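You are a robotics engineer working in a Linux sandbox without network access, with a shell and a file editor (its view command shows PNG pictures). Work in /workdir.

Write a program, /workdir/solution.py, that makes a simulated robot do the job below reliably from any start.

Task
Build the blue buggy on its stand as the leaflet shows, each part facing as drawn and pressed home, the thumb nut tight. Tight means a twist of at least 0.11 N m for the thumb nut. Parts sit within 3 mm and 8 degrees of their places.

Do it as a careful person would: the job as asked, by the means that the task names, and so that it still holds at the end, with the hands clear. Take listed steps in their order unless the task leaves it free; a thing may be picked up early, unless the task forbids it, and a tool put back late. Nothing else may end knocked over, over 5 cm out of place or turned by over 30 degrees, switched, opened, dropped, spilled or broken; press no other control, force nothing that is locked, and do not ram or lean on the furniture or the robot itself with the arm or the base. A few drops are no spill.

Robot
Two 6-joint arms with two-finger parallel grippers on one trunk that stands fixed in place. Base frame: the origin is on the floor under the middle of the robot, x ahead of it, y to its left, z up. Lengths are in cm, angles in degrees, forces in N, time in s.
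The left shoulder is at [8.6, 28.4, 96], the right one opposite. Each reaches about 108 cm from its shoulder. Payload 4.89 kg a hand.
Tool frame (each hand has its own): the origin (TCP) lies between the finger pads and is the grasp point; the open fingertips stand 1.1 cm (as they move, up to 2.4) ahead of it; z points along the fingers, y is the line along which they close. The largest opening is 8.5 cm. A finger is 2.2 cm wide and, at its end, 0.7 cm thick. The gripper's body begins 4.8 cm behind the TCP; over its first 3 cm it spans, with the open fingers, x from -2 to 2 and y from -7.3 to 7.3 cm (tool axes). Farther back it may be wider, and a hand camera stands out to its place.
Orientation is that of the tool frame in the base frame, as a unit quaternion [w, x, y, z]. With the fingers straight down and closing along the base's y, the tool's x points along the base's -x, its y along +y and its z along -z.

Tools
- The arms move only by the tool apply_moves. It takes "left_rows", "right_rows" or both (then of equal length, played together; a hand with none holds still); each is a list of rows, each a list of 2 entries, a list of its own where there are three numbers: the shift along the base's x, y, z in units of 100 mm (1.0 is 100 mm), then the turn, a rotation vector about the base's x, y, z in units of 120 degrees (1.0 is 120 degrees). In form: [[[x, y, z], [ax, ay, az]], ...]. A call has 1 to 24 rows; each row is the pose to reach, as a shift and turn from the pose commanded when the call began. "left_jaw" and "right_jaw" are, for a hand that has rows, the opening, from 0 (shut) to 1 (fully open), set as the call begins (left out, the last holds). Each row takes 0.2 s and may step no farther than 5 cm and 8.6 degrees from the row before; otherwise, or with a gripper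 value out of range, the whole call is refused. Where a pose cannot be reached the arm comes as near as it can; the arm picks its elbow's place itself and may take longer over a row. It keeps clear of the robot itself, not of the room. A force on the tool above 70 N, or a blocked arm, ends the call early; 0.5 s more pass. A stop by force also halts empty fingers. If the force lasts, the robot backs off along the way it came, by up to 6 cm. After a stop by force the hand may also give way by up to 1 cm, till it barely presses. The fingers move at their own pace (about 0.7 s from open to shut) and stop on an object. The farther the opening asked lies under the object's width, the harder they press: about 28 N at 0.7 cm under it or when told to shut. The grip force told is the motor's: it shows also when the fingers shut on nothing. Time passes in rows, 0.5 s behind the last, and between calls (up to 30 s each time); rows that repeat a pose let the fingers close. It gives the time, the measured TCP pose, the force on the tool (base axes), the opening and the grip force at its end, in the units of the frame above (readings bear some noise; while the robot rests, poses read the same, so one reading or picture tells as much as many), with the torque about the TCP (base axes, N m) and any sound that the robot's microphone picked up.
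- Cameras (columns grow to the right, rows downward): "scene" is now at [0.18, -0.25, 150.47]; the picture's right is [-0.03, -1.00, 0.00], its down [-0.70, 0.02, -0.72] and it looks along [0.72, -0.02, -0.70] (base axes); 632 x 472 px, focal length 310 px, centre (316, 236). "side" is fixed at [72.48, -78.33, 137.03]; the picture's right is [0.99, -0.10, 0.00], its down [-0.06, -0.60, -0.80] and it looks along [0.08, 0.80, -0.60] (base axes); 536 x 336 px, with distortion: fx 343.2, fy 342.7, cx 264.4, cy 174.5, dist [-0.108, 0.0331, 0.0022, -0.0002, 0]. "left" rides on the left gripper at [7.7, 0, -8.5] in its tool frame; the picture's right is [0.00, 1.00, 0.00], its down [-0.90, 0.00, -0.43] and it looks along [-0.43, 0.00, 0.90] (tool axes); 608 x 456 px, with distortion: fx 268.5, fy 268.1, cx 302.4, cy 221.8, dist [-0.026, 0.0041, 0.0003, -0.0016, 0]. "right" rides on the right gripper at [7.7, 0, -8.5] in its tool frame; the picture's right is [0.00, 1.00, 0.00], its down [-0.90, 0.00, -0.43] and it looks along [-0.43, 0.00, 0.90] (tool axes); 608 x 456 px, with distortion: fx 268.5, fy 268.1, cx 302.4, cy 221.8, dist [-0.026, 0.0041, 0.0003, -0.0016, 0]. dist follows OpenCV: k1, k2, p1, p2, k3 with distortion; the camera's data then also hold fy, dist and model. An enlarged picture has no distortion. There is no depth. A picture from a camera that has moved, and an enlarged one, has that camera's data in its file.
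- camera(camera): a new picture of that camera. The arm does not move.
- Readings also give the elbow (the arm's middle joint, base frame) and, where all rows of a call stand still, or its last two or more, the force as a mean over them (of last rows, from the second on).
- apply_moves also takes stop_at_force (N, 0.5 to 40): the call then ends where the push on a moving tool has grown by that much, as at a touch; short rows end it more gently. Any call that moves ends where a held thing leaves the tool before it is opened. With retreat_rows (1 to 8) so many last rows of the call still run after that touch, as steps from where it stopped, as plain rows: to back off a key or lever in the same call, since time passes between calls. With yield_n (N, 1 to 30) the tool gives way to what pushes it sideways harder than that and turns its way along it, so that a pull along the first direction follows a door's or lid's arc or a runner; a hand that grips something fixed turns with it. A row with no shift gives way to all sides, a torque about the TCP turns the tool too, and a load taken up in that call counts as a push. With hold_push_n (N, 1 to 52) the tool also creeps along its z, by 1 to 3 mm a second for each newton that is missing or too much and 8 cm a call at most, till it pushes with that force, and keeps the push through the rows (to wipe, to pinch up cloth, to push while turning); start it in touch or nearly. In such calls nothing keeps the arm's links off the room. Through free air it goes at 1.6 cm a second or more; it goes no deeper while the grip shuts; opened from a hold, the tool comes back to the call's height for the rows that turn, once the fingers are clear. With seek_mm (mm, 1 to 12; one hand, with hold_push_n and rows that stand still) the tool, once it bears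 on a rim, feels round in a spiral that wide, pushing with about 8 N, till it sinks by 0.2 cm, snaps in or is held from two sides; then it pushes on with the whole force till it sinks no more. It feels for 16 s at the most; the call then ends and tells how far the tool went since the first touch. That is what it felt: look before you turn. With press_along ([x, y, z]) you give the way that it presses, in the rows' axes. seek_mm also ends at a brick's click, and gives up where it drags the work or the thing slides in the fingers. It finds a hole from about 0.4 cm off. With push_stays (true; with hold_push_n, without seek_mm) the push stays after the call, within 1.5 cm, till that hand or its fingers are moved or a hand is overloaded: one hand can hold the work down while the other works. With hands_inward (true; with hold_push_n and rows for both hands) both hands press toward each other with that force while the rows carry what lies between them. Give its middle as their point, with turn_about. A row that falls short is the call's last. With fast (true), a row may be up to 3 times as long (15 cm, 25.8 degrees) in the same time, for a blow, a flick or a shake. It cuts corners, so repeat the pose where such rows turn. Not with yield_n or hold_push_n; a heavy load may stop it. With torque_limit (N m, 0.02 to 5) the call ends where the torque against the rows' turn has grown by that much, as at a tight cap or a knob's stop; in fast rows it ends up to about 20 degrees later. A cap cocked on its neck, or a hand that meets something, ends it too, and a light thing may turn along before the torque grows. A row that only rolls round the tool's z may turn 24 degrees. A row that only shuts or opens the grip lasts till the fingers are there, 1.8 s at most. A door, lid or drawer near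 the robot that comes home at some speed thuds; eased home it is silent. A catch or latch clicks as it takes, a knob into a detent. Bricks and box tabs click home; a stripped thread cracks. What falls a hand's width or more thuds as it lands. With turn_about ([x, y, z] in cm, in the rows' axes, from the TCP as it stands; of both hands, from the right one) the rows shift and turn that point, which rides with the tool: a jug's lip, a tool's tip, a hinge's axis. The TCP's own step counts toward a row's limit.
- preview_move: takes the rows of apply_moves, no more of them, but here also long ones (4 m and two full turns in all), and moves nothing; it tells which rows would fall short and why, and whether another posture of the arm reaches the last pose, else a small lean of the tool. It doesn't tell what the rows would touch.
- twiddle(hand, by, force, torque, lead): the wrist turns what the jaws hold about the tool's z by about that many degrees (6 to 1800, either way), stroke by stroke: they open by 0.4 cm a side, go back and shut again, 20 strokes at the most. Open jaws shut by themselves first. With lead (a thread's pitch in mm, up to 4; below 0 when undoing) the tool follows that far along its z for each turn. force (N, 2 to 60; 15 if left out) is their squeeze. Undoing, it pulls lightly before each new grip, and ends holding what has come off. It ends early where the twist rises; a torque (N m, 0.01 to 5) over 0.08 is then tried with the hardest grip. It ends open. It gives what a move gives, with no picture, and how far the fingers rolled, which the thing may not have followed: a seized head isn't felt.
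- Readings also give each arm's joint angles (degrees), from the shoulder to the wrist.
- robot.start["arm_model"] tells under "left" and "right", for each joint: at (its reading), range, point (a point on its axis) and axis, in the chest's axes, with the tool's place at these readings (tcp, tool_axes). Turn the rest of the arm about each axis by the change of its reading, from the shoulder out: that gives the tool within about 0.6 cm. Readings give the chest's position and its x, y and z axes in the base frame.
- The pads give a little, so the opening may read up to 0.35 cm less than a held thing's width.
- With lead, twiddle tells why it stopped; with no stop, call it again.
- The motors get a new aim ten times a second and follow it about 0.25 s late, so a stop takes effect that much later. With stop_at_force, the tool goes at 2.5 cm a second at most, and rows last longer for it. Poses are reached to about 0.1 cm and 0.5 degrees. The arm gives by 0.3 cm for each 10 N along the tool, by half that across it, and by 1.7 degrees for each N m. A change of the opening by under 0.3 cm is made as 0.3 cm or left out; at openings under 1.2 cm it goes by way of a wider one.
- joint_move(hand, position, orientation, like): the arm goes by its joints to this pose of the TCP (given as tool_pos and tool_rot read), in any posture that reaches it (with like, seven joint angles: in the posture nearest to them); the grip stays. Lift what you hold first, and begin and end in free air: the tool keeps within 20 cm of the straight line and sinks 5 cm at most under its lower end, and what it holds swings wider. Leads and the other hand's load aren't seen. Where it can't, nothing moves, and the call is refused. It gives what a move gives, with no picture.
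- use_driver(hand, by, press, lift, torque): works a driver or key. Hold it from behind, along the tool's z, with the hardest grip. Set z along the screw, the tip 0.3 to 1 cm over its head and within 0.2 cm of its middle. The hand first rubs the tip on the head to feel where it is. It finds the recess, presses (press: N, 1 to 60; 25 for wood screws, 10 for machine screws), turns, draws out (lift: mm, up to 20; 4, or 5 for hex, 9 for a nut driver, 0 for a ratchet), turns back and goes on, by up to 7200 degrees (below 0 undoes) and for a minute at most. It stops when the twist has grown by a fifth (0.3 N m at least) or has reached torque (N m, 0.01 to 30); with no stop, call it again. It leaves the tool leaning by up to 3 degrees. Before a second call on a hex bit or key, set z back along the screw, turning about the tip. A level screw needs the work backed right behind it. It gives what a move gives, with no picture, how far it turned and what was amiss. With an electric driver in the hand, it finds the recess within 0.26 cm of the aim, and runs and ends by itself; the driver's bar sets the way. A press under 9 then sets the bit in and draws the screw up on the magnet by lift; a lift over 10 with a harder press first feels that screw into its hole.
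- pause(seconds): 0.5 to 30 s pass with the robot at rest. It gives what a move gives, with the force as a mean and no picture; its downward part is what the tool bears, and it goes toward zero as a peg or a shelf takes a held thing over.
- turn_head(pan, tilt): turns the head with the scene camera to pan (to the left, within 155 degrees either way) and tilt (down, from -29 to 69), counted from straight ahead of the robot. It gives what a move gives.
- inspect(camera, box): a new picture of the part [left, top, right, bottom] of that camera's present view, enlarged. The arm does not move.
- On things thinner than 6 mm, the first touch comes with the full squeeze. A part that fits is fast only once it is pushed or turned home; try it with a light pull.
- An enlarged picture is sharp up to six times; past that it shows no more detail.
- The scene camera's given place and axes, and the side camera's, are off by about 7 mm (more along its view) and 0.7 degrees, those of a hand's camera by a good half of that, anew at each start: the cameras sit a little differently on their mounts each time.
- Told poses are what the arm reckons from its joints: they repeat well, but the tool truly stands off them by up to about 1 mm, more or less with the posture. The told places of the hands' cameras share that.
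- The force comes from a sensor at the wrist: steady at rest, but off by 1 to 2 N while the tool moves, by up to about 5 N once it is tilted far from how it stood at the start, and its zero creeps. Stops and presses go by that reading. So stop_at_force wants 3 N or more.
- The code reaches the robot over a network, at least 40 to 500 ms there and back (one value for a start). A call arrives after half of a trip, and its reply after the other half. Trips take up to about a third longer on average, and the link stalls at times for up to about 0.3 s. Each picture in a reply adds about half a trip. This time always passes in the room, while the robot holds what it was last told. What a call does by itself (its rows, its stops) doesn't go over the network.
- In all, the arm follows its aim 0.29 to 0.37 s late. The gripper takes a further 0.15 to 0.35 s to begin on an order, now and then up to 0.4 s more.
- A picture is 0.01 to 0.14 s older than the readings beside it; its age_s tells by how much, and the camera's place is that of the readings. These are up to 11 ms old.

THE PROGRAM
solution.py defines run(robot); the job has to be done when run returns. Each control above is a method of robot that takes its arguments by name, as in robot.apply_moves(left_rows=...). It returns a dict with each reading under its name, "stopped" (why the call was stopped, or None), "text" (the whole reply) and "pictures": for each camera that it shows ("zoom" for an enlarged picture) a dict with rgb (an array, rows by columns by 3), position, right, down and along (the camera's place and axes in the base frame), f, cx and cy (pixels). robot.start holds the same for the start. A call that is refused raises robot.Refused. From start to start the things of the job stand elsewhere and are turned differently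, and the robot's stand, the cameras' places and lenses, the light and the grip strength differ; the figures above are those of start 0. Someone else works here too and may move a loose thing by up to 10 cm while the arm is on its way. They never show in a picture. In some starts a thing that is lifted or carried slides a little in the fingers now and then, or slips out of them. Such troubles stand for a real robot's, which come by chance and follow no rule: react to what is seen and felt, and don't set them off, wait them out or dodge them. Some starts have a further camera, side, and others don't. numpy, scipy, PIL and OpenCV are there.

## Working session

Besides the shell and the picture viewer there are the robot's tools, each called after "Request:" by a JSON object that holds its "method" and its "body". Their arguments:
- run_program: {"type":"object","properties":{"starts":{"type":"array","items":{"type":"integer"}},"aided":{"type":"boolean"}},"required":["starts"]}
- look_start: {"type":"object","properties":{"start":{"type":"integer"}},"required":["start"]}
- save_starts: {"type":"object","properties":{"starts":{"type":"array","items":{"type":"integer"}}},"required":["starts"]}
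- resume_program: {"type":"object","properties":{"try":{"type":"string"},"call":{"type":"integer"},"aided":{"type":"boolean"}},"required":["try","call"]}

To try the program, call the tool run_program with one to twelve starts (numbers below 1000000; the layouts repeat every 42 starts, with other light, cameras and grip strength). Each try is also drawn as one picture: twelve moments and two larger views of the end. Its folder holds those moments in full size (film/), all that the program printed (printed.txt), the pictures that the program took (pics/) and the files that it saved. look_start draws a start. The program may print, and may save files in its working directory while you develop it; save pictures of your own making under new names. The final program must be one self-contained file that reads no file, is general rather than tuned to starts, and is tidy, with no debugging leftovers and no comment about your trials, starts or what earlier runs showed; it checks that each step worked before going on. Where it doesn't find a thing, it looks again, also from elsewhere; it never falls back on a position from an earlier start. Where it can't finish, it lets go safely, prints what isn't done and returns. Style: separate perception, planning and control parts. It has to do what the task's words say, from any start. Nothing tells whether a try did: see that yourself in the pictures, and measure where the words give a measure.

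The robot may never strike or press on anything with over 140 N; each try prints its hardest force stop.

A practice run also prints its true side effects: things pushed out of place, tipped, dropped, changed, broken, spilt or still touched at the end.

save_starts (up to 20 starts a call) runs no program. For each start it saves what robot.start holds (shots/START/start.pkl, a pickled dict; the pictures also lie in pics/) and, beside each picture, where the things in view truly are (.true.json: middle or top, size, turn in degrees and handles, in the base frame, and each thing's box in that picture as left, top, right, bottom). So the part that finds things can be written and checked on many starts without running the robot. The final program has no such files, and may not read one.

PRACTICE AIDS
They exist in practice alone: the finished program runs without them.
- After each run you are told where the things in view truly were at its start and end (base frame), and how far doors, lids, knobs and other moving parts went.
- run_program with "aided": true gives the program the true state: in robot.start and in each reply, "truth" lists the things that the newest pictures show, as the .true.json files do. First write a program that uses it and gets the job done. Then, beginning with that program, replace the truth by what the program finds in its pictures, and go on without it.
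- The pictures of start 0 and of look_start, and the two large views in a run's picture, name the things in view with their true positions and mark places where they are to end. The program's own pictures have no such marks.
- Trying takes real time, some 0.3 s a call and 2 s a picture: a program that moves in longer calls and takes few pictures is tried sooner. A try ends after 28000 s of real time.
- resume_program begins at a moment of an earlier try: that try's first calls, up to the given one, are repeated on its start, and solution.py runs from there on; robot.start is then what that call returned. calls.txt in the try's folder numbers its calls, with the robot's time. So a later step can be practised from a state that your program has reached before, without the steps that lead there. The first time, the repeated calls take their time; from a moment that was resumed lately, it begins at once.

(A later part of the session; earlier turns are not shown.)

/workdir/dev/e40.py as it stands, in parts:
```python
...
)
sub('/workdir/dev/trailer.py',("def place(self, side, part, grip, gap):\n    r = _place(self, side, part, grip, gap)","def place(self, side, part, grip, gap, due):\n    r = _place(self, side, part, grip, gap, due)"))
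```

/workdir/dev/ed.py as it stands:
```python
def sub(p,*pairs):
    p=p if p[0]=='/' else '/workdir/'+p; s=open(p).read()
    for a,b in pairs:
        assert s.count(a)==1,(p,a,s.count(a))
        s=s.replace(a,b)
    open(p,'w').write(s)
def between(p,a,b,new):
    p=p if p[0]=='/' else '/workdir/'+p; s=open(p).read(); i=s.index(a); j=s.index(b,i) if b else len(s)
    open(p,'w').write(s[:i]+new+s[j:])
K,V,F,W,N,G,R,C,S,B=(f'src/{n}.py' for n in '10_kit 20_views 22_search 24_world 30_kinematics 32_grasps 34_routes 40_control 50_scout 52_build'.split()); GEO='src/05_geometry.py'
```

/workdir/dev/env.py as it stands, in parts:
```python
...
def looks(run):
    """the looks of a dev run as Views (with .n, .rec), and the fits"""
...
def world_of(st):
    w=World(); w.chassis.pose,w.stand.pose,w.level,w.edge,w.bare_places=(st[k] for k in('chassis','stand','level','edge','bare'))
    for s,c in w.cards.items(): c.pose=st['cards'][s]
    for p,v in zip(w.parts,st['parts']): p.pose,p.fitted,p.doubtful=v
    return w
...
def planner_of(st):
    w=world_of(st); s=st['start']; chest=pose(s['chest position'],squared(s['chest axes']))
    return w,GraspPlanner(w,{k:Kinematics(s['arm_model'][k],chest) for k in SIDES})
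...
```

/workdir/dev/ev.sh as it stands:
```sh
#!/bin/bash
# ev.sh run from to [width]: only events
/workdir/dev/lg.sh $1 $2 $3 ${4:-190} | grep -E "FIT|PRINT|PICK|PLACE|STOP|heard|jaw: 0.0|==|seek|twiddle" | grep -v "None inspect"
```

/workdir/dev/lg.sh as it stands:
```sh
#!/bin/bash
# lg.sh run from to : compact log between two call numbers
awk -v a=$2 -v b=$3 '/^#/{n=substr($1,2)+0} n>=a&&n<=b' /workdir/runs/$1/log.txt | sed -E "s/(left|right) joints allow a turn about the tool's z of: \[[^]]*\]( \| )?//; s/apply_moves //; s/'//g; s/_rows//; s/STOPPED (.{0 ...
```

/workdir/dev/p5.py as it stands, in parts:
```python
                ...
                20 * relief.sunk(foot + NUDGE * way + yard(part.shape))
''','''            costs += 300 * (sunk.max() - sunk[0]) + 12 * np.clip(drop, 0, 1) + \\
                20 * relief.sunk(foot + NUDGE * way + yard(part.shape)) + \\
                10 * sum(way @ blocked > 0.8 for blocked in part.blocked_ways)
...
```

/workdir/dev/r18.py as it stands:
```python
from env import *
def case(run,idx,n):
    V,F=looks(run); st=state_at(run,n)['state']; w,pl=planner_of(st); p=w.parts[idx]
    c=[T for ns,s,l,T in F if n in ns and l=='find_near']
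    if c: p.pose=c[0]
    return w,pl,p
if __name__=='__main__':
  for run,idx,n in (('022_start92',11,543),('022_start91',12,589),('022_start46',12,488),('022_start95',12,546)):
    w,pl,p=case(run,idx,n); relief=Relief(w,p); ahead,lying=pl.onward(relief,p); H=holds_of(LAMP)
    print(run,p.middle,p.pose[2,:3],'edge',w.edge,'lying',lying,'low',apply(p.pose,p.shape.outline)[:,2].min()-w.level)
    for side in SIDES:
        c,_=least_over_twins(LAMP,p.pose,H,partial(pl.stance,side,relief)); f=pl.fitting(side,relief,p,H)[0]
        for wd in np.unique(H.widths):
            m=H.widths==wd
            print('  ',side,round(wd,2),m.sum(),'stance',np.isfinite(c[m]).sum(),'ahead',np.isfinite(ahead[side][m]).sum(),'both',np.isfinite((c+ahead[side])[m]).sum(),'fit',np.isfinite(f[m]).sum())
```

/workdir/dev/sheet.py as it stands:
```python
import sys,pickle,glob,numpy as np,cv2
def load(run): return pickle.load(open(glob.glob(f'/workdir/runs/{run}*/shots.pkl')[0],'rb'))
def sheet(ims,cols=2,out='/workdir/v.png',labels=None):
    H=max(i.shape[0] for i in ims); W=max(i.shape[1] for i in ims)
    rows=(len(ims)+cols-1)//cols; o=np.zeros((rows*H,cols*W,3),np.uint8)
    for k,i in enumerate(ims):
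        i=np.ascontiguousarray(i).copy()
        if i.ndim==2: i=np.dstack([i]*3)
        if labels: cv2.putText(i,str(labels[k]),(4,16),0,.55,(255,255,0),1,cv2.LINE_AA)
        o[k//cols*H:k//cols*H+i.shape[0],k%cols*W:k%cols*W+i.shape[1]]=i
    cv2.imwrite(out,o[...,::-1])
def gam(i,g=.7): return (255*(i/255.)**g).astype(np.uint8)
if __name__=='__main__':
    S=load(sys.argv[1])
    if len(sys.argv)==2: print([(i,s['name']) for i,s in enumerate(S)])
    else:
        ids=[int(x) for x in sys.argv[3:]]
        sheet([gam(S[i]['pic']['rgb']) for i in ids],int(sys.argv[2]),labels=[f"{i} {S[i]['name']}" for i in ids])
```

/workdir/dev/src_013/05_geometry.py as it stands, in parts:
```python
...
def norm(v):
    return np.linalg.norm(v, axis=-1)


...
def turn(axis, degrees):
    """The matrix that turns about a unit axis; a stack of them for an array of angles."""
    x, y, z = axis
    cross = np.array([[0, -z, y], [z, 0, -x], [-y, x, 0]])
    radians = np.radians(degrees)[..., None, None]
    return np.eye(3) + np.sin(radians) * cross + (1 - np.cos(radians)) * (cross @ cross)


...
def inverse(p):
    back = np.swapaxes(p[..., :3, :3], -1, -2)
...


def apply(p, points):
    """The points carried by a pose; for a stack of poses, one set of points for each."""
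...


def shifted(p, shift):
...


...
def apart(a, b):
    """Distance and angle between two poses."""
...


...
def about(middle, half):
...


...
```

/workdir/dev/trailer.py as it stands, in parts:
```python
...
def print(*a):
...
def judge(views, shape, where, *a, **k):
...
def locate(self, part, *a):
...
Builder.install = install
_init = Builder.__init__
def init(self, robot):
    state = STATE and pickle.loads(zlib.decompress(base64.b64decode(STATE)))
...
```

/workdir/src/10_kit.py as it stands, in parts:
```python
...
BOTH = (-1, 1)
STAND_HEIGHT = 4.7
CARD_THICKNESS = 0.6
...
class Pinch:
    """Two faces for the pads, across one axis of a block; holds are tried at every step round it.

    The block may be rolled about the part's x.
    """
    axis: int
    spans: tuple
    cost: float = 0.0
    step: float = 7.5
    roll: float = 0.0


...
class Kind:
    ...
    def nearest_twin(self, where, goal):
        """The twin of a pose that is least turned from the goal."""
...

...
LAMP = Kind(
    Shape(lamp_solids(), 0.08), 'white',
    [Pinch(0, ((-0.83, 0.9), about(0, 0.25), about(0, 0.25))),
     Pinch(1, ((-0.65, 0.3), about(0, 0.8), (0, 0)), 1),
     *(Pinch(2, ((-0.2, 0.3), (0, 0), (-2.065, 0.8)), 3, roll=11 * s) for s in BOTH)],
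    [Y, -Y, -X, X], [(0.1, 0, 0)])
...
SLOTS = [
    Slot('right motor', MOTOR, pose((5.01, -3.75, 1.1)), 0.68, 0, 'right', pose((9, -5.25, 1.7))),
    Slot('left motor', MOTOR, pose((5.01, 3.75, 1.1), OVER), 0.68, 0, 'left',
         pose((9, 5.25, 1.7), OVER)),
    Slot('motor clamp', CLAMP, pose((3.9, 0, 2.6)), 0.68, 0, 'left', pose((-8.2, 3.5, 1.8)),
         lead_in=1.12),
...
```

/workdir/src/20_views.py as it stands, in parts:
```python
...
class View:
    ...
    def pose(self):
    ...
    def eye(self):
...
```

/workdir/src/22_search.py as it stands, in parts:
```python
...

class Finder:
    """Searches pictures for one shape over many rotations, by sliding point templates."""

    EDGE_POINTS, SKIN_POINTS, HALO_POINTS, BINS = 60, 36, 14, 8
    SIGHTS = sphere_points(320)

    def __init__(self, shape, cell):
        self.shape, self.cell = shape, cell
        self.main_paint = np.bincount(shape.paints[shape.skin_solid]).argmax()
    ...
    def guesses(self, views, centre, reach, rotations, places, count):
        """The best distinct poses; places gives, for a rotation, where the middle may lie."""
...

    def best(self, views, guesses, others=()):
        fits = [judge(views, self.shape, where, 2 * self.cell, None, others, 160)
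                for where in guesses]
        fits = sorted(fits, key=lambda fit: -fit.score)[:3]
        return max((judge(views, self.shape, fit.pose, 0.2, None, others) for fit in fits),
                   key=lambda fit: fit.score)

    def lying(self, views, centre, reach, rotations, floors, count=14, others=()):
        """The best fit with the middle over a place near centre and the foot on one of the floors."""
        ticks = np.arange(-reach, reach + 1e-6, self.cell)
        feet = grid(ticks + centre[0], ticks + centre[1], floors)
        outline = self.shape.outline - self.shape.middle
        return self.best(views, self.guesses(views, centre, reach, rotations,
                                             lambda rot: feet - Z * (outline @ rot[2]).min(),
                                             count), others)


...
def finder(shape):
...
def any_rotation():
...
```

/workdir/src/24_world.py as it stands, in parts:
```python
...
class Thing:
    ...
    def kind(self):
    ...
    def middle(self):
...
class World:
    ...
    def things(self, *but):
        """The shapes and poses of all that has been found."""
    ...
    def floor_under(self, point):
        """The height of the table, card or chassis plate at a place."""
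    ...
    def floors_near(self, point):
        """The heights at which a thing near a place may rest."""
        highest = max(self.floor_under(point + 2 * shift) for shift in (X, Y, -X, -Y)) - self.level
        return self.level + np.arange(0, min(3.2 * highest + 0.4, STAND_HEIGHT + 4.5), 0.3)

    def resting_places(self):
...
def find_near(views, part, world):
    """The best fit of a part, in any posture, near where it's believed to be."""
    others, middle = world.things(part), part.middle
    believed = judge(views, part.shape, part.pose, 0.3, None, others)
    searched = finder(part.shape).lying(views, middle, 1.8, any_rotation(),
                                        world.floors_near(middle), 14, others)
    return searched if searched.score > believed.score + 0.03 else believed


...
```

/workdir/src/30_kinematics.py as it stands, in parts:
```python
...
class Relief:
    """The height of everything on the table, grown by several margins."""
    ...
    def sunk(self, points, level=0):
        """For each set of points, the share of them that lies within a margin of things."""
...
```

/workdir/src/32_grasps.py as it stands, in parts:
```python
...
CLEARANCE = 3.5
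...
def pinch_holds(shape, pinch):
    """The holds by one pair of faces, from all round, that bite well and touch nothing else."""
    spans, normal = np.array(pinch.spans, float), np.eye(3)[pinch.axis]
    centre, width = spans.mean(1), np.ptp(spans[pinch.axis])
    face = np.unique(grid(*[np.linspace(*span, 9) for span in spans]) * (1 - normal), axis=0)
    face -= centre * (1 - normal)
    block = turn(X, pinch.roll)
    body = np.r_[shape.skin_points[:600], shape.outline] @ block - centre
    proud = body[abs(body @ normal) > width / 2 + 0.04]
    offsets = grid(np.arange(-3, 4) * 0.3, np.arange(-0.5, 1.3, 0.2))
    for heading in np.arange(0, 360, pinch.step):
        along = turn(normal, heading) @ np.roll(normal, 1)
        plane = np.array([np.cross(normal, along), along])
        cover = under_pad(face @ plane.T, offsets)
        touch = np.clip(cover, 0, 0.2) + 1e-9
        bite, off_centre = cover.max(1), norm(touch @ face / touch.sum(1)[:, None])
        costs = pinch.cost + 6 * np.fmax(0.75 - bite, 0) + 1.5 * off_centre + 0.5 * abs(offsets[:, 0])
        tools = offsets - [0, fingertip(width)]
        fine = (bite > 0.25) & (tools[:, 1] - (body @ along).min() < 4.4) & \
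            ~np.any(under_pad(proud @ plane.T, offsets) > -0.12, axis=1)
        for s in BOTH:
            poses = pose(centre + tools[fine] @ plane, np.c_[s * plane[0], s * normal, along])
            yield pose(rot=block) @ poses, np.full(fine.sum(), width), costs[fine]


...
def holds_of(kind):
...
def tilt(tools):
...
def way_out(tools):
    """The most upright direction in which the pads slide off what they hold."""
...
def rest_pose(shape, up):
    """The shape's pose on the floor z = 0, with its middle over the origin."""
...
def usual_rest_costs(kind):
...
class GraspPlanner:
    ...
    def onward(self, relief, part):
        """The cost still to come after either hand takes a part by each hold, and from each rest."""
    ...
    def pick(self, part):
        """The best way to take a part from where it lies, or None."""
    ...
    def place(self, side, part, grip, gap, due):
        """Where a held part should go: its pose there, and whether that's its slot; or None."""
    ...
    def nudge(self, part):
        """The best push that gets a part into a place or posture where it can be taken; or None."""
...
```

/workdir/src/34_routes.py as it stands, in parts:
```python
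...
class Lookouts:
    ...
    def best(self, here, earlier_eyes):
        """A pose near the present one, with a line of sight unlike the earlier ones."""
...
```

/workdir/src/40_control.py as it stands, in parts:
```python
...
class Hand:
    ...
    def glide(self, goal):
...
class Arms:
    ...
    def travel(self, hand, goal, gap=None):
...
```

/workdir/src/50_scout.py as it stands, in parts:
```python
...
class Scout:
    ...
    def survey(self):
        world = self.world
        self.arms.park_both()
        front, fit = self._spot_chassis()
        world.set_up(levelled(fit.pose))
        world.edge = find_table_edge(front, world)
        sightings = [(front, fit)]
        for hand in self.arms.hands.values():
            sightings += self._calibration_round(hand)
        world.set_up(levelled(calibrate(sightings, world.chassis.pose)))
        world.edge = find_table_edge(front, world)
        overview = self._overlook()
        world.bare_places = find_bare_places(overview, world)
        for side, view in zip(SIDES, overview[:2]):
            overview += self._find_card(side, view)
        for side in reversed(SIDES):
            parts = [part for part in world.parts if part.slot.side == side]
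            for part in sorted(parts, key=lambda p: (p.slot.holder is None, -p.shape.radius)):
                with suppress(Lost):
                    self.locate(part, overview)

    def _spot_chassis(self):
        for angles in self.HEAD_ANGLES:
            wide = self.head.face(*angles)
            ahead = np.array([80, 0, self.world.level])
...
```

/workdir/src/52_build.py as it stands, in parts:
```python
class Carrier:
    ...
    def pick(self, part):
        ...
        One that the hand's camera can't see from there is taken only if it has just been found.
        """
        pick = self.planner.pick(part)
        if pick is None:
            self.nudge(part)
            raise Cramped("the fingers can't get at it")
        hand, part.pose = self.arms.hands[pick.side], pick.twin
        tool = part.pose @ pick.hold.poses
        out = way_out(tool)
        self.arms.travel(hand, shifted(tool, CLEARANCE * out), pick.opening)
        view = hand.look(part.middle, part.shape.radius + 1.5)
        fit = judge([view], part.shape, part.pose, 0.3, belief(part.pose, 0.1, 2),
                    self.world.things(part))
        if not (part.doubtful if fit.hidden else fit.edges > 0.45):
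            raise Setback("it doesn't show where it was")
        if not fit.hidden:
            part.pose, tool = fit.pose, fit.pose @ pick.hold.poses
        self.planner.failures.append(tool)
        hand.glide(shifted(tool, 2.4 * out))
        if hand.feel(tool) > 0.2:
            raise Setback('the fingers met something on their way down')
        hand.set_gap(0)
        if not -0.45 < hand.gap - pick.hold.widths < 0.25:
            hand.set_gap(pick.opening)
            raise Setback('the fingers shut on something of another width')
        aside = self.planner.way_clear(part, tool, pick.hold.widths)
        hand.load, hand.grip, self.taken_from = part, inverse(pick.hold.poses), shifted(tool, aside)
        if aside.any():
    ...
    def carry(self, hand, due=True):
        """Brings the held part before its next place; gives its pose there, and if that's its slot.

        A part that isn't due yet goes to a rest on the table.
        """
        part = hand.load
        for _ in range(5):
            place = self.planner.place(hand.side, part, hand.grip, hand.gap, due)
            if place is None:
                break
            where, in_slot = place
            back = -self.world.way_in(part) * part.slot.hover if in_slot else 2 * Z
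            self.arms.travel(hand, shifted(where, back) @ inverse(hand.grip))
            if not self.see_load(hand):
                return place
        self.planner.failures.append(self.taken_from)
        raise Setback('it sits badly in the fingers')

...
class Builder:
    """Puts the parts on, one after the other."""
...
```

View /workdir/v.png

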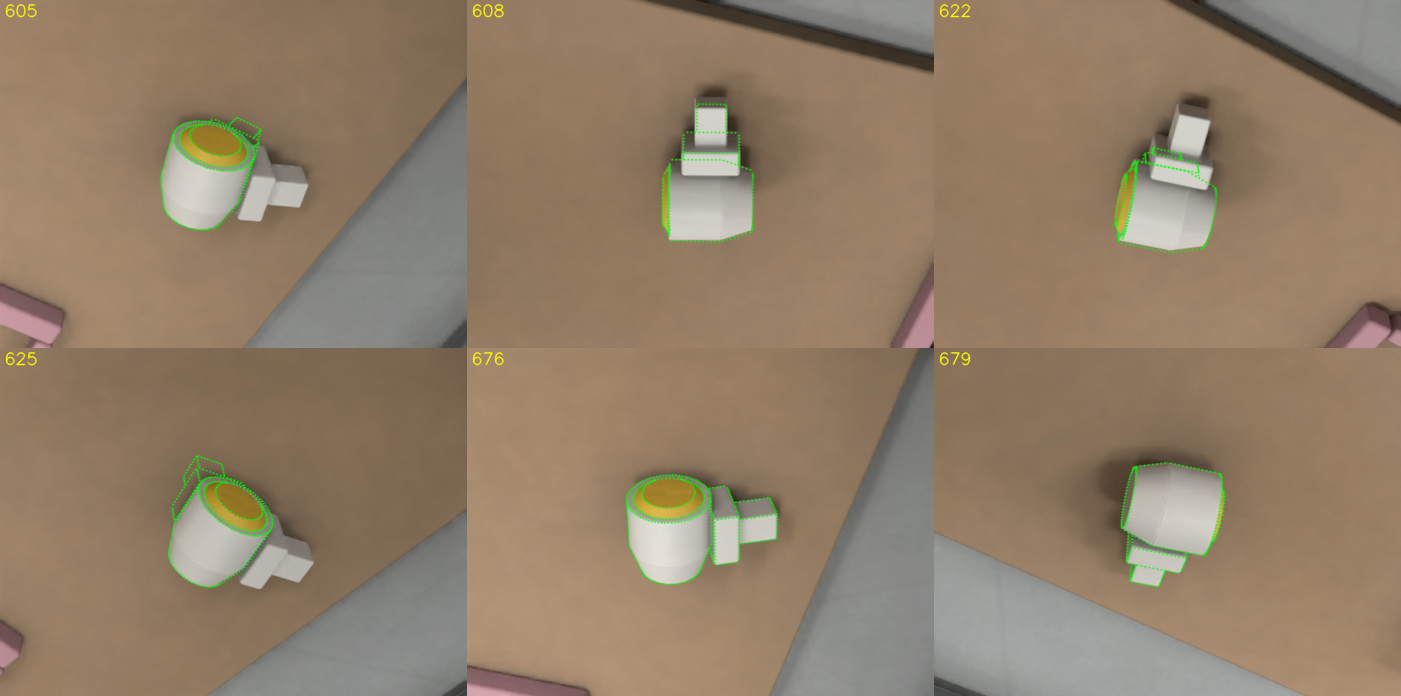

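```bash
cd /workdir && sed -n '/^class Fit/,$p' src/20_views.py; grep -n "roll\b\|\.rests" src/*.py; cat src/34_routes.py | sed -n 1,101p
```

```text
class Fit:
    """A pose found in pictures, how well it fits, and how sharply they fix it."""
    pose: np.ndarray
    edges: float
    information: np.ndarray
    seen: int
    paint: float = 0.0

    @property
    def score(self):
        return self.edges + self.paint

    @property
    def good(self):
        """Whether edges and colours agree; in shade or glare, many edges make up for the colours."""
        return self.edges > 0.42 and self.paint > 0.3 and self.score > 0.95 or \
            self.edges > 0.52 and self.paint > 0.15 and self.seen > 400

    @property
    def hidden(self):
        return self.seen < 50

    @property
    def confirmed(self):
        """Whether it bears out an expected pose; for that the edges do."""
        return self.good or self.edges > 0.5 and not self.hidden

    @property
    def evidence(self):
        return self.edges + 0.15 * np.log1p(self.seen)


def belief(where, shift, degrees, axes=np.eye(3)):
    """A prior: the pose, known to about these shifts along and angles about some axes."""
    spreads = np.r_[shift * np.ones(3), np.radians(degrees) * np.ones(3)]
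    frame = np.kron(np.eye(2), axes) / spreads
    return where, frame @ frame.T


def levelled(where):
    return pose(where[:3, 3], shortest_turn(where[:3, 2], Z) @ where[:3, :3])


def refine(views, shape, where, spread=0.2, prior=None, others=(), most=400):
    """Fits the shape's edges to the pictures, starting from a pose about spread off.

    The prior is a pose and the information matrix of a twist away from it.
    """
    loose = np.diag([1.0] * 3 + [shape.radius ** 2] * 3)
    spreads = [s for s in (0.3, 0.18, 0.1) if s <= spread] + [0.055, 0.035]
    for wide in spreads:
        hits = [find_edges(v, shape, where, 2.5 * wide, others, most) for v in views]
        levers = np.concatenate([h.levers for h in hits])
        twist = np.zeros(6)
        for narrow in np.linspace(1, 0.6, 5) * wide:
            offsets, trust = np.concatenate([h.match(twist, narrow) for h in hits], axis=1)
            information = (levers.T * trust) @ levers / 0.15 ** 2
            matrix, vector = information + 4 * loose, levers.T @ (trust * offsets) / 0.15 ** 2
            if prior is not None:
                matrix, vector = matrix + prior[1], vector + prior[1] @ twist_between(where, prior[0])
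            twist = np.linalg.solve(matrix, vector)
        where = twisted(where, twist)
    found = sum(h.match(twist, 0.035)[1].sum() for h in hits)
    return Fit(where, found / max(sum(h.weights.sum() for h in hits), 20), information, len(levers))

src/10_kit.py:190:    roll: float = 0.0
src/10_kit.py:287:     *(Pinch(2, ((-0.2, 0.3), (0, 0), (-2.065, 0.8)), 3, roll=11 * s) for s in BOTH)],
src/24_world.py:238:    rotations = np.concatenate([any_rotation()[::2], spins(part.kind.rests, 10)])
src/30_kinematics.py:48:        roll = swing(axes[5], hinge @ rest, hinge @ turn(axes[4], bend))
src/30_kinematics.py:49:        pitch = rest @ turn(axes[5], -roll) @ turn(axes[4], -bend)
src/30_kinematics.py:58:        joints = (self.start + np.c_[pan, lift, fold, nod, bend, roll] - middle + 180) % 360
src/30_kinematics.py:136:            count = int(norm(triangle - np.roll(triangle, 1, 0)).max() / spacing * 2) + 1
src/32_grasps.py:34:    block = turn(X, pinch.roll)
src/32_grasps.py:39:        along = turn(normal, heading) @ np.roll(normal, 1)
src/32_grasps.py:122:                     for up in kind.rests])
src/32_grasps.py:284:        flat, brink = rest_pose(kind.shape, kind.rests[rest]), self.world.edge + kind.shape.radius


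ROW_STEP, ROW_TURN = 4.0, 7.5


def straight_path(start, goal, step=ROW_STEP):
    """Poses from start (left out) to goal, no more than a step and a row's turn apart."""
    distance, degrees = apart(start, goal)
    count = int(np.ceil(max(distance / step, degrees / ROW_TURN) - 0.002))
    return [twisted(start, twist_between(start, goal) * (k + 1) / count) for k in range(count)]


def crossings(arm, start, goal):
    """Paths that turn the tool as the joints like to: along a straight line, and along an arc."""
    ends = arm.solve(np.array([start, goal]))
    if not np.isnan(ends).any():
        count = int(max(abs(ends[1] - ends[0]).sum(), apart(start, goal)[0])) + 2
        arc = arm.forward(np.linspace(*ends, count))[0]
        yield pose(np.linspace(start[:3, 3], goal[:3, 3], count), arc[:, :3, :3])
        yield arc


def thinned(arm, path):
    """As few of a fine path's poses as keep the steps within a row's limits."""
    joints, kept = arm.solve(path), [0]
    for k in range(2, len(path)):
        distance, degrees = apart(path[kept[-1]], path[k])
        if distance > ROW_STEP or degrees > ROW_TURN or abs(joints[k] - joints[kept[-1]]).max() > 10:
            kept.append(k - 1)
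    return [*path[kept[1:]], path[-1]]


def lifts(arm, relief, tool, points, heights, drift):
    """The tool's pose lifted to each height, or as near to it as the arm goes.

    On its way up it drifts toward the shoulder by some share.
    """
    inward = unit((arm.points[0] - tool[:3, 3]) * (1, 1, 0))
    poses = shifted(tool, np.fmax(heights - tool[2, 3], 0)[:, None] * (Z + drift * inward))
    joints, room = arm.solve(poses), relief.room(poses, points)
    free = np.logical_and.accumulate(room >= min(room[0], 3))
    able = free & (joints[:, 2] > 10) & relief.admits(arm, joints)
    return poses[np.maximum.accumulate(able * np.arange(len(poses)))]


def plan_route(arm, relief, start, goal, points):
    """A lift, a crossing and a descent that carry the points over everything; or None."""
    heights = min(start[2, 3], goal[2, 3]) + np.arange(0, 32, 1.0)
    for drifts in itertools.product((0, 0.5), repeat=2):
        for up, over in zip(*(lifts(arm, relief, end, points, heights, drift)
                              for end, drift in zip((start, goal), drifts))):
            for path in crossings(arm, up, over):
                joints = arm.solve(path)
                if not np.isnan(joints).any() and abs(np.diff(joints, axis=0)).max() < 8 and \
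                        relief.admits(arm, joints).all() and relief.room(path, points, 4).all():
                    return straight_path(start, up), thinned(arm, path), straight_path(over, goal, 1)
    return None


def sighting_poses(mount, target, distance, rots):
    """The tool's poses, at these rotations, with the camera aimed at the target from a distance."""
    return pose(target - rots @ (mount[:3, 2] * distance + mount[:3, 3]), rots)


def outlook(headings, tilts):
    """The tool's rotation when tilted forward from upright and then turned to a heading."""
    return turn(Z, headings) @ turn(Y, -np.asarray(tilts)) @ DOWN


class Lookouts:
    """The poses from which one hand's camera can see a thing, and how good they are."""

    def __init__(self, arm, mount, relief, thing, others, distance):
        rots = outlook(*grid(np.arange(-180, 180, 15), (-4, 10, 24)).T)
        tools = np.concatenate([sighting_poses(mount, thing.middle, distance + more, rots)
                                for more in (0, 5)])
        joints = arm.solve(tools)
        costs = arm.strain(joints) + np.repeat([0, 0.7], len(rots)) + abs(tilt(tools) - 10) / 40
        clear = relief.room(shifted(tools, -2 * Z), all_gripper_points(FULL_OPENING), 4) == 5
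        able = np.isfinite(costs) & clear & relief.admits(arm, joints)
        self.arm, self.tools, self.joints, self.costs = arm, tools[able], joints[able], costs[able]
        self.target, self.eyes = thing.middle, (self.tools @ mount)[:, :3, 3]
        if thing.unread:
            mark = thing.kind.mark
            self.costs += np.min([self._hiding(apply(where, mark.spots), others) + 20 * np.fmax(
                0.5 - unit(self.eyes - self.target) @ where[:3, :3] @ mark.facing, 0)
                for where in thing.half_turns], axis=0)
        else:
            body = 0.9 * thing.shape.skin_points[:24] + 0.1 * thing.shape.middle
            self.costs += self._hiding(apply(thing.pose, body), others)

    def _hiding(self, points, others):
        return np.array([8 * (1 - in_sight(points, eye, others).mean()) for eye in self.eyes])

    def best(self, here, earlier_eyes):
        """A pose near the present one, with a line of sight unlike the earlier ones."""
        sights = unit(self.eyes - self.target)
        costs = self.costs + np.nan_to_num(abs(self.joints - self.arm.solve(here[None])).sum(1)) / 200
        for eye in earlier_eyes:
            costs += 8 * np.fmax(1 - angle(sights, eye - self.target) / 50, 0)
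        return self.tools[costs.argmin()]
```

```bash
cd /workdir/dev && cat > e42.py <<'E'
from ed import *
sub(V,("""    paint: float = 0.0

    @property
    def score(self):
        return self.edges + self.paint
""","""    paint: float = 0.0
    sunk: float = 0.0

    @property
    def score(self):
        return self.edges + self.paint - 0.5 * self.sunk
"""))
sub(F,("""class Finder:""","""def judge_lying(views, shape, where, spread, floor, others, most=400):
    \"\"\"Judges a pose, and notes how much deeper it is in the floor than the views can account for.\"\"\"
    fit = judge(views, shape, where, spread, None, others, most)
    fit.sunk = max(floor - apply(fit.pose, shape.outline)[:, 2].min() - 0.5 / len(views), 0)
    return fit


class Finder:"""),
("""    def best(self, views, guesses, others=()):
        fits = [judge(views, self.shape, where, 2 * self.cell, None, others, 160)
                for where in guesses]
        fits = sorted(fits, key=lambda fit: -fit.score)[:3]
        return max((judge(views, self.shape, fit.pose, 0.2, None, others) for fit in fits),
                   key=lambda fit: fit.score)

""",""),
("""        return self.best(views, self.guesses(views, centre, reach, rotations,
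                                             lambda rot: feet - Z * (outline @ rot[2]).min(),
                                             count), others)
""","""        guesses = self.guesses(views, centre, reach, rotations,
                               lambda rot: feet - Z * (outline @ rot[2]).min(), count)
        fits = sorted((judge_lying(views, self.shape, where, 2 * self.cell, min(floors), others, 160)
                       for where in guesses), key=lambda fit: -fit.score)
        return max((judge_lying(views, self.shape, fit.pose, 0.2, min(floors), others)
                    for fit in fits[:3]), key=lambda fit: fit.score)
"""))
sub(W,("""        highest = max(self.floor_under(point + 2 * shift) for shift in (X, Y, -X, -Y)) - self.level
        return self.level + np.arange(0, min(3.2 * highest + 0.4, STAND_HEIGHT + 4.5), 0.3)
""","""        floors = [self.floor_under(point + 2 * shift) - self.level for shift in (X, Y, -X, -Y)]
        lowest, highest = min(*floors, CARD_THICKNESS), min(3.2 * max(floors) + 0.4, STAND_HEIGHT + 4.5)
        return self.level + np.arange(lowest, highest, 0.3)
"""),
("""    others, middle = world.things(part), part.middle
    believed = judge(views, part.shape, part.pose, 0.3, None, others)
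    searched = finder(part.shape).lying(views, middle, 1.8, any_rotation(),
                                        world.floors_near(middle), 14, others)
""","""    others, floors = world.things(part), world.floors_near(part.middle)
    believed = judge_lying(views, part.shape, part.pose, 0.3, floors[0], others)
    searched = finder(part.shape).lying(views, part.middle, 1.8, any_rotation(), floors, 14, others)
"""))
sub(K,("""    The block may be rolled about the part's x.
""","""    The block may be turned in the part's frame.
"""),("    roll: float = 0.0\n","    block: np.ndarray = field(default_factory=lambda: np.eye(3))\n"),
("""     *(Pinch(2, ((-0.2, 0.3), (0, 0), (-2.065, 0.8)), 3, roll=11 * s) for s in BOTH)],
    [Y, -Y, -X, X], [(0.1, 0, 0)])""",
"""     *(Pinch(2, ((-0.2, 0.3), (0, 0), (-2.065, 0.8)), 3, block=turn(X, 11 * s)) for s in BOTH),
     Pinch(2, ((-0.39, -0.37), about(0, 0.2), (-2.05, 1)), 4, block=turn(Y, -21.7))],
    [turn(X, 11) @ Y, turn(X, -11) @ -Y, -X, turn(Y, -21.7) @ X], [(0.1, 0, 0)])"""))
sub(G,("""    block = turn(X, pinch.roll)
    body = np.r_[shape.skin_points[:600], shape.outline] @ block - centre""","""    body = np.r_[shape.skin_points[:600], shape.outline] @ pinch.block - centre"""),
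("yield pose(rot=block) @ poses,","yield pose(rot=pinch.block) @ poses,"))
E
python3 e42.py; cat > r19.py <<'E'
from env import *
H=holds_of(LAMP); R=usual_rest_costs(LAMP); print(np.array(LAMP.rests))
for wd in np.unique(H.widths):
    m=H.widths==wd; c=R[:,m]+0
    print(round(wd,2),m.sum()); print(np.array([[np.min(c[i]+c[j]+H.costs[m]) for j in range(len(c))] for i in range(len(c))]))
E
python3 r19.py
```

```text
[[ 0.    0.98  0.19]
 [ 0.   -0.98  0.19]
 [-1.   -0.   -0.  ]
 [ 0.93  0.    0.37]]
1.6 3920
[[ inf  inf  inf  inf]
 [ inf  inf  inf  inf]
 [ inf  inf 1.24  inf]
 [ inf  inf  inf 2.54]]
1.73 4152
[[2.26  inf  inf  inf]
 [ inf 2.26  inf  inf]
 [ inf  inf  inf  inf]
 [ inf  inf  inf  inf]]
2.86 7080
[[ 6.89   inf 14.34   inf]
 [  inf  6.89 14.34   inf]
 [14.34 14.34  4.4    inf]
 [  inf   inf   inf   inf]]
3.05 3444
[[19.25   inf   inf   inf]
 [  inf 19.25   inf   inf]
 [  inf   inf   inf   inf]
 [  inf   inf   inf 11.64]]
```

```bash
cd /workdir/dev && cat > r19.py <<'E'
from env import *
LAMP.rests+=[Y,-Y]
H=holds_of(LAMP); R=usual_rest_costs(LAMP); print(np.array(LAMP.rests))
for wd in np.unique(H.widths)[2:]:
    m=H.widths==wd; c=R[:,m]+0
    print(round(wd,2),m.sum()); print(np.array([[np.min(c[i]+c[j]+H.costs[m]) for j in range(len(c))] for i in range(len(c))]))
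m=np.flatnonzero(H.widths>3)
for r in (3,4,0):
    T=rest_pose(LAMP.shape,LAMP.rests[r])@H.poses[m]; t=tilt(T).round()
    print(r,[(int(a),round(float((R[r,m]+H.costs[m])[t==a].min()),1)) for a in np.unique(t) if a<70])
E
python3 r19.py
```

```text
[[ 0.    0.98  0.19]
 [ 0.   -0.98  0.19]
 [-1.   -0.   -0.  ]
 [ 0.93  0.    0.37]
 [ 0.    1.    0.  ]
 [-0.   -1.   -0.  ]]
2.86 7080
[[ 6.89   inf 14.34   inf 10.01   inf]
 [  inf  6.89 14.34   inf   inf 10.01]
 [14.34 14.34  4.4    inf   inf   inf]
 [  inf   inf   inf   inf   inf   inf]
 [10.01   inf   inf   inf 11.98   inf]
 [  inf 10.01   inf   inf   inf 11.98]]
3.05 3444
[[19.25   inf   inf   inf 13.13   inf]
 [  inf 19.25   inf   inf   inf 13.13]
 [  inf   inf   inf   inf   inf   inf]
 [  inf   inf   inf 11.64 24.35 24.35]
 [13.13   inf   inf 24.35  6.86   inf]
 [  inf 13.13   inf 24.35   inf  6.86]]
3 [(0, 9.1), (8, 9.1), (15, 9.2), (22, 9.2), (23, 9.2), (30, 10.2), (38, 13.0), (45, 13.4), (52, 11.4), (60, 12.8), (68, 14.8)]
4 [(0, 6.2), (7, 6.2), (15, 6.4), (22, 6.7), (23, 6.7), (30, 6.8), (37, 7.2), (38, 7.2), (45, 7.8), (52, 9.4), (60, 10.6), (68, 12.5)]
0 [(11, 13.1), (15, 13.3), (21, 13.6), (22, 13.7), (28, 13.7), (35, 13.9), (42, inf), (43, 14.4), (49, inf), (50, inf), (57, inf), (64, inf), (65, inf)]
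```

```bash
cd /workdir/dev && cat > e43.py <<'E'
from ed import *
sub(K,("-X, turn(Y, -21.7) @ X], [(0.1, 0, 0)])","-X, turn(Y, -21.7) @ X, Y, -Y], [(0.1, 0, 0)])"))
sub(G,("""        costs += 300 * (sunk.max() - sunk[0]) + 12 * np.clip(drop, 0, 1) + \\
""","""        before, after = np.fmax(self.world.edge + part.shape.radius + 4 - foot[0] - [0, stroke[0]], 0)
        costs += np.inf if after > before + 0.01 else 2 * (after - before)
        costs += 300 * (sunk.max() - sunk[0]) + 12 * np.clip(drop, 0, 1) + \\
"""))
E
python3 e43.py; cat > r20.py <<'E'
from r18 import *
for run,idx,n in (('022_start92',11,521),('022_start92',11,543),('022_start92',11,553),('022_start91',12,577),('022_start91',12,589),('022_start46',12,486),('022_start95',12,543),('022_start66',12,538),('022_start20',12,532),('022_start48',11,255)):
    w,pl,p=case(run,idx,n); t0=time.time(); relief=Relief(w,p); ahead,lying=pl.onward(relief,p); k=pl.pick(p)
    print(run,p.middle,p.pose[2,:3],'lying',lying,k and f'{k.side} {k.cost:.1f} w{k.hold.widths:.2f} tilt {tilt(k.twin@k.hold.poses):.0f}',f'{time.time()-t0:.1f}s')
    if k:
        t0=time.time(); r=pl.place(k.side,p,inverse(k.hold.poses),k.hold.widths,True); print('     place',r and (r[1],r[0][:3,3],r[0][2,:3],round(tilt(r[0]@k.hold.poses))),f'{time.time()-t0:.1f}s')
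    q=pl.nudge(p); print('     nudge',q and (round(q.cost),q.stroke))
E
python3 r20.py
```

```text
022_start92 [68.9  -8.21 74.8 ] [-1. -0. -0.] lying [31.8  18.13 42.47 54.67 44.22 20.32] right 47.0 w1.60 tilt 8 1.1s
     place (False, array([ 77.26, -34.51,  74.93]), array([-1.,  0.,  0.]), 7) 1.3s
     nudge (12, array([3.5, 0. , 0. ]))
022_start92 [64.85 -8.2  74.78] [-1.  0.  0.] lying [33.1  18.13 42.47 54.67 45.52 20.32] right 43.7 w1.60 tilt 0 1.0s
     place (False, array([ 77.26, -34.51,  74.93]), array([-1.,  0.,  0.]), 0) 1.3s
     nudge (4, array([2.68, 2.25, 0.  ]))
022_start92 [62.93 -8.17 74.82] [-1.   -0.01 -0.01] lying [33.1  18.13 42.47 54.67 45.52 20.32] right 36.0 w2.87 tilt 22 1.0s
     place (False, array([ 73.19, -35.4 ,  74.83]), array([ 0.  , -0.98,  0.19]), 68) 1.3s
     nudge (1, array([3.5, 0. , 0. ]))
022_start91 [ 66.35 -17.41  74.74] [ 0.93 -0.07  0.37] lying [18.13 27.8  42.47 54.67 20.32 32.68] right 64.7 w1.60 tilt 4 0.7s
     place (False, array([ 74.63, -17.56,  75.53]), array([0.93, 0.  , 0.37]), 1) 1.3s
     nudge (33, array([0.61, 3.45, 0.  ]))
022_start91 [ 64.24 -17.66  74.74] [0.93 0.07 0.37] lying [18.13 27.8  42.47 54.67 20.32 32.68] right 57.9 w1.60 tilt 8 0.8s
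     place (False, array([ 74.16, -40.73,  74.95]), array([0.93, 0.  , 0.37]), 7) 1.2s
     nudge (4, array([ 1.75, -3.03,  0.  ]))
022_start46 [87.02 24.33 75.25] [-0.   -0.98  0.2 ] lying [18.13 31.3  42.47 54.67 20.32 43.72] left 33.7 w1.73 tilt 3 0.8s
     place (False, array([77.26, 29.28, 74.83]), array([ 0.  , -0.98,  0.19]), 4) 1.2s
     nudge (6, array([-3.5,  0. ,  0. ]))
022_start95 [74.66 19.72 75.26] [-0.   -0.98  0.19] lying [18.13 31.81 42.47 54.67 20.32 44.23] left 38.7 w2.87 tilt 15 0.7s
     place (False, array([82.18, 39.83, 74.79]), array([ 0.  , -0.98,  0.19]), 15) 1.2s
     nudge (8, array([0.61, 3.45, 0.  ]))
022_start66 [69.43 10.22 74.62] [-0.01 -0.98  0.19] lying [18.13 26.8  42.47 54.67 20.32 31.95] left 39.8 w2.87 tilt 1 0.8s
     place (False, array([ 75.34, -13.21,  75.42]), array([ 0.  , -0.98,  0.19]), 0) 1.2s
     nudge (12, array([ 3.29, -1.2 ,  0.  ]))
022_start20 [66.31  2.46 74.65] [ 0.01 -0.98  0.2 ] lying [18.13 29.63 42.47 54.67 20.32 42.05] right 19.9 w1.73 tilt 26 0.8s
     place (True, array([69.79, -1.16, 80.95]), array([-0., -0.,  1.]), 52) 0.4s
     nudge (8, array([ 0.61, -3.45,  0.  ]))
022_start48 [91.44 -4.74 74.82] [-0.36 -0.93  0.11] lying [18.13 18.13 19.9  18.78 20.32 20.32] None 1.3s
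     nudge (15, array([3.29, 1.2 , 0.  ]))
```

```bash
cd /workdir && dev/ev.sh 022_start91 515 560 175 | head -30; echo; dev/ev.sh 022_start92 470 500 200 | head -30
```

```text
   FIT track_chassis chassis [515, 518] e0.82 p0.66 n474 [78.29 -0.06 80.56] up [0. 0. 1.] [ 0.04 -0.04  0.02  0.1  -0.06 -0.22]
   FIT _check sensor [515, 518] e0.79 p0.66 n750 [69.32 -0.04 80.41] up [ 0. -0.  1.] [-0.01 -0.02  0.08 -0.16 -0.06 -0.05]
   FIT _check sensor [515, 518] e0.79 p0.66 n750 [69.32 -0.04 80.41] up [ 0. -0.  1.] [-0.01 -0.02 -0.01 -0.29 -0.11  0.13]
   MISFIT distance sensor [-0.01  0.02  0.34] [-0.01 -0.02 -0.01 -0.29 -0.12  0.13]
===== install right lamp from call 518 real 1791
   PICK right lamp left cost 30.3 hold 6.5 w 2.87 open 4.4 tilt 23 at [ 0.02 -2.35 -0.19]
   FIT pick lamp [520] e0.81 p0.35 n241 [70.86 11.09 75.24] up [-0.   -0.98  0.19] [ 0.01  0.02 -0.01 -0.04  0.05  0.04]
#523 1151.4 {left: 1, left_jaw: 0.0} -> [70.85, 11.11, 77.91] F[0.0, 2.3, 6.6] gap 2.18  
PRINT right lamp: the fingers shut on something of another width
== locate right lamp
   FIT find_near lamp [527, 530] e0.81 p0.47 n522 [70.91 11.15 75.22] up [-0.   -0.98  0.2 ] [ 0.07  0.04 -0.02 -0.08  0.17  2.1 ]
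   PICK right lamp left cost 30.5 hold 6.5 w 2.87 open 4.4 tilt 23 at [ 0.02 -2.35 -0.19]
   FIT pick lamp [534] e0.82 p0.60 n302 [70.9  11.15 75.22] up [ 0.   -0.98  0.2 ] [-0.01  0.    0.01  0.22  0.15  0.06]
#537 1175.0 {left: 1, left_jaw: 0.0} -> [70.94, 11.18, 77.57] F[0.2, 2.5, 0.5] gap 2.86  
   FIT find_in_hand lamp [539] e0.76 p0.17 n292 [70.87 11.18 78.71] up [ 0.   -0.98  0.2 ] [ 0.03 -0.01 -0.   -0.07  0.1  -0.14]
   PLACE slot=False [77.24 32.51 74.8 ] up [ 0. -1.  0.] tilt 25
   FIT find_in_hand lamp [542] e0.72 p0.20 n286 [77.58 32.89 76.85] up [ 0.   -1.    0.01] [-0.   -0.01  0.01 -0.04  0.08 -0.08]
== locate right lamp
   FIT find_near lamp [548, 551] e0.78 p0.53 n568 [77.76 33.15 74.63] up [ 0.01 -0.98  0.2 ] [ 0.11  0.19 -0.07 -7.54  8.78 -0.16]
   PICK right lamp left cost 9.0 hold 1.1 w 1.73 open 3.2 tilt 56 at [ 0.04 -1.37  1.75]
   FIT pick lamp [554] e0.86 p0.39 n217 [77.78 33.17 74.65] up [ 0.01 -0.98  0.2 ] [ 0.03  0.01  0.01  0.03 -0.02  0.18]
#557 1208.0 {left: 1, left_jaw: 0.0} -> [76.35, 31.69, 76.48] F[0.1, 3.4, -0.5] gap 1.73  
   FIT find_in_hand lamp [559] e0.82 p0.27 n164 [77.78 33.15 78.16] up [ 0.01 -0.98  0.2 ] [ 0.04  0.04  0.02 -0.02 -0.    0.03]
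   PLACE slot=True [69.65 -3.81 80.95] up [ 0. -0.  1.] tilt 22

#471 1133.6 {left: 8, stop_at_force: 4} -> [77.23, -0.16, 83.74] F[0.9, -0.3, 1.1] gap 2.59 STOPPED stopped in row 7 (left hand): force
PRINT receiver left 0.52
#472 1135.7 {left: 6, stop_at_force: 8} -> [77.2, -0.18, 83.54] F[1.8, -0.5, 0.1] gap 2.59 STOPPED stopped in row 6 (left hand): force
PRINT receiver left after push 0.32
#473 1139.9 {stop_at_force: 12, left: 24} -> [77.19, -0.16, 83.47] F[1.8, -0.3, 1.4] gap 2.59 STOPPED stopped in row 18 (left hand): force
PRINT receiver force 12 False left 0.25
#474 1143.5 {stop_at_force: 16, left: 24} -> [77.19, -0.15, 83.16] F[1.0, -0.7, 1.6] gap 2.59 STOPPED stopped in row 15 (left hand): force
PRINT receiver force 16 True left -0.06
   FIT track_chassis chassis [478, 481] e0.66 p0.60 n387 [78.39 -0.13 80.58] up [-0. -0.  1.] [ 0.08 -0.07 -0.   -0.16  0.03 -0.15]
   FIT _check receiver [478, 481] e0.69 p0.50 n519 [78.9  -0.17 80.39] up [ 0.02 -0.02  1.  ] [ 0.04 -0.06 -0.01 -0.66 -0.43  0.64]
   FIT _check receiver [478, 481] e0.68 p0.50 n519 [78.9  -0.16 80.4 ] up [0.02 0.   1.  ] [ 0.01 -0.02 -0.05  0.25 -1.22  1.06]
   MISFIT receiver [-0.06  0.03  1.53] [ 0.01 -0.02 -0.06 -0.7  -0.95  0.97]
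===== install distance sensor from call 481 real 1747
   PICK distance sensor right cost 15.8 hold 2.6 w 4.50 open 6.0 tilt 61 at [1.47 0.   1.34]
PRINT distance sensor: the right arm fell short (None)
== locate distance sensor
   FIT find_near sensor [491, 494] e0.68 p0.79 n775 [80.14 13.59 75.4 ] up [ 1.  0. -0.] [-0.    0.05  0.02  0.74  0.98 -0.04]
   PICK distance sensor left cost 14.0 hold 2.6 w 4.50 open 6.0 tilt 60 at [1.47 0.   1.34]
   FIT pick sensor [496] e0.82 p0.58 n381 [80.09 13.54 75.38] up [ 1.  0. -0.] [-0.04 -0.05 -0.02  0.04  0.18 -0.22]
#499 1197.9 {left: 1, left_jaw: 0.0} -> [78.73, 14.7, 77.28] F[0.4, 1.5, -1.1] gap 4.48  
```

```bash
cd /workdir && dev/lg.sh 022_start91 519 524 200;  dev/lg.sh 022_start91 535 537 200; dev/lg.sh 022_start92 482 488 250
```

```text
#519 1146.4 {left: 4, left_jaw: 0.51} -> [70.85, 11.07, 81.14] F[0.6, 2.2, 0.4] gap 4.39  
#520 None inspect {camera: left, box: [245, 164, 363, 252]}  
   FIT pick lamp [520] e0.81 p0.35 n241 [70.86 11.09 75.24] up [-0.   -0.98  0.19] [ 0.01  0.02 -0.01 -0.04  0.05  0.04]
#521 1147.6 {left: 2} -> [70.87, 11.1, 80.03] F[0.8, 2.0, 1.0] gap 4.39  
#522 1149.5 {left: 6, stop_at_force: 5} -> [70.86, 11.12, 77.59] F[1.5, 2.2, 0.8] gap 4.39  
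#523 1151.4 {left: 1, left_jaw: 0.0} -> [70.85, 11.11, 77.91] F[0.0, 2.3, 6.6] gap 2.18  
#524 1153.0 {left: 1, left_jaw: 0.51} -> [70.86, 11.12, 77.91] F[1.5, 2.0, 0.2] gap 4.35  
PRINT right lamp: the fingers shut on something of another width
== locate right lamp
#535 1171.9 {left: 2} -> [71.0, 11.17, 80.0] F[0.7, 2.3, 0.5] gap 4.35  
#536 1173.8 {left: 6, stop_at_force: 5} -> [70.96, 11.17, 77.57] F[0.7, 2.4, 0.4] gap 4.35  
#537 1175.0 {left: 1, left_jaw: 0.0} -> [70.94, 11.18, 77.57] F[0.2, 2.5, 0.5] gap 2.86  
#482 1159.4 {left: 12, left_jaw: 1.0} -> [56.57, 39.88, 103.72] F[0.8, -0.9, 0.0] gap 8.53  
#483 1160.8 {left: 3} -> [52.04, 47.04, 105.99] F[0.6, -0.5, 0.5] gap 8.53  
#484 1164.4 {right: 12, right_jaw: 0.71} -> [67.07, -12.18, 92.34] F[-0.3, 1.0, 1.3] gap 6.05  
#485 1167.0 {right: 9} -> [78.53, 14.35, 81.92] F[-0.4, 1.6, 2.9] gap 6.05  right hand out of reach, approached as far as the arm can: row 9 (row 9: the arm would meet the robots body; short by 0.4 cm and 1.0 degrees)
#486 1168.1 {right: 1, stop_at_force: 10} -> [78.62, 14.33, 81.8] F[-0.1, 2.0, 2.7] gap 6.05  right hand out of reach, approached as far as the arm can: row 1 (row 1: the arm would meet the robots body; short by 1.0 cm and 1.0 degrees)
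PRINT distance sensor: the right arm fell short (None)
== locate distance sensor
#487 1169.4 {right: 1} -> [78.53, 14.32, 82.77] F[0.0, 2.0, 2.1] gap 6.05  
#488 1172.7 {right: 12, right_jaw: 1.0} -> [62.47, -22.88, 96.83] F[0.0, 1.1, 0.5] gap 8.53  
```

```bash
cd /workdir/dev && cat > e44.py <<'E'
from ed import *
sub(B,("""        out = way_out(tool)
        self.arms.travel(hand, shifted(tool, CLEARANCE * out), pick.opening)
""","""        out = way_out(tool)
        self.planner.failures.append(tool)
        self.arms.travel(hand, shifted(tool, CLEARANCE * out), pick.opening)
"""),("""        self.planner.failures.append(tool)
        hand.glide(shifted(tool, 2.4 * out))
""","""        hand.glide(shifted(tool, 2.4 * out))
"""),
("""            self.arms.travel(hand, shifted(where, back) @ inverse(hand.grip))
""","""            self.planner.failures.append(where @ inverse(hand.grip))
            self.arms.travel(hand, shifted(self.planner.failures[-1], back))
            self.planner.failures.pop()
"""))
sub(S,("""                with suppress(Lost):
                    self.locate(part, overview)
""","""                with suppress(Lost):
                    self.locate(part, overview)
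        right, left = (part for part in world.parts if part.kind is LAMP)
        if right.pose is not None and left.pose is not None and right.middle[1] > left.middle[1]:
            right.pose, left.pose = left.pose, right.pose
"""))
sub('/workdir/dev/trailer.py',("_init = Builder.__init__\n","_review = Builder.review\nBuilder.review = lambda self, part: part.fitted and _review(self, part)\n_init = Builder.__init__\n"))
E
python3 e44.py; cat > r21.py <<'E'
from env import *
for run in ('022_start92','022_start52','022_start46'):
    d='/workdir/runs/'+run; fs=sorted(glob.glob(d+'/state_*.pkl'),key=lambda f:int(f.split('_')[-1][:-4]))
    for k,f in enumerate(fs[:13]):
        w,pl=planner_of(pickle.load(open(f,'rb'))); p=w.parts[k]
        print(run[-2:],p.slot.name,pl.onward(Relief(w,p),p)[1].round())
E
python3 r21.py
```

```text
92 right motor [13. 46. 29.]
92 left motor [46. 13. 29.]
92 motor clamp [17.]
92 thumb nut [11. 46. 26. 14.]
92 right wheel [18. 25. 13.]
92 left wheel [18. 25. 13.]
92 controller [17.]
92 driver shield [11.]
92 battery pack [14. 28. 25. 39.]
92 receiver [58. 25. 46. 46. 41.]
92 distance sensor [20. 36.]
92 right lamp [33. 18. 42. 55. 46. 20.]
92 left lamp [18. 27. 42. 55. 20. 32.]
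52 right motor [13. 46. 29.]
52 left motor [46. 13. 29.]
52 motor clamp [18.]
52 thumb nut [11. 46. 26. 14.]
52 right wheel [18. 25. 13.]
52 left wheel [18. 25. 13.]
52 controller [17.]
52 driver shield [11.]
52 battery pack [15. 29. 25. 39.]
52 receiver [56. 23. 45. 45. 40.]
52 distance sensor [22. 36.]
52 right lamp [28. 18. 42. 55. 33. 20.]
52 left lamp [18. 30. 42. 55. 20. 35.]
46 right motor [13. 46. 29.]
46 left motor [46. 13. 29.]
46 motor clamp [17.]
46 thumb nut [10. 46. 26. 14.]
46 right wheel [18. 25. 12.]
46 left wheel [18. 25. 13.]
46 controller [17.]
46 driver shield [11.]
46 battery pack [14. 28. 25. 39.]
46 receiver [56. 23. 44. 44. 40.]
46 distance sensor [21. 35.]
46 right lamp [29. 18. 42. 55. 33. 20.]
46 left lamp [18. 31. 42. 55. 20. 44.]
```

```bash
cd /workdir/dev && cat > r22.py <<'E'
from env import *
names=[s.name.split()[-1] for s in SLOTS]
for run in sys.argv[1:]:
    V,F=looks(run); cnt=0
    for ns,s,l,T in F:
        if l!='find_near' or not all(n in V for n in ns): continue
        st=V[ns[-1]].rec['state']; w=world_of(st)
        c=[p for p in w.parts if p.slot.name.split()[-1]==s and p.pose is not None]
        p=min(c,key=lambda p:norm(p.middle-apply(T,p.shape.middle)))
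        f=find_near([V[n] for n in ns],p,w); d=apart(p.kind.nearest_twin(f.pose,T),T); cnt+=1
        if d[0]>0.1 or d[1]>4 or f.sunk>0: print(run,ns,s,np.round(d,2),f'e{f.edges:.2f} p{f.paint:.2f} sunk {f.sunk:.2f}',f.pose[2,:3],flush=True)
    print(run,cnt)
E
(timeout 560 python3 r22.py 021_start27 022_start48 022_start46 > /tmp/a.txt 2>&1 &) ; timeout 560 python3 r22.py 022_start52 022_start20 022_start95 022_start44; sleep 5; cat /tmp/a.txt
```

```text
022_start52 [429, 432] receiver [  0.   179.98] e0.75 p0.56 sunk 0.00 [ 0.01  0.   -1.  ]
022_start52 23
022_start20 21
022_start95 24
022_start44 22
021_start27 [91, 93] receiver [  1.4  141.19] e0.18 p0.08 sunk 0.00 [ 0.57  0.82 -0.  ]
021_start27 [605, 608] lamp [ 0.   53.29] e0.79 p0.61 sunk 0.00 [0.02 0.98 0.2 ]
021_start27 [622, 625] lamp [ 0.01 87.64] e0.74 p0.61 sunk 0.00 [0.   0.98 0.21]
021_start27 [632, 635] lamp [ 0.78 11.46] e0.26 p0.00 sunk 0.00 [ 0.35 -0.81  0.47]
021_start27 31
022_start48 25
022_start46 23
```

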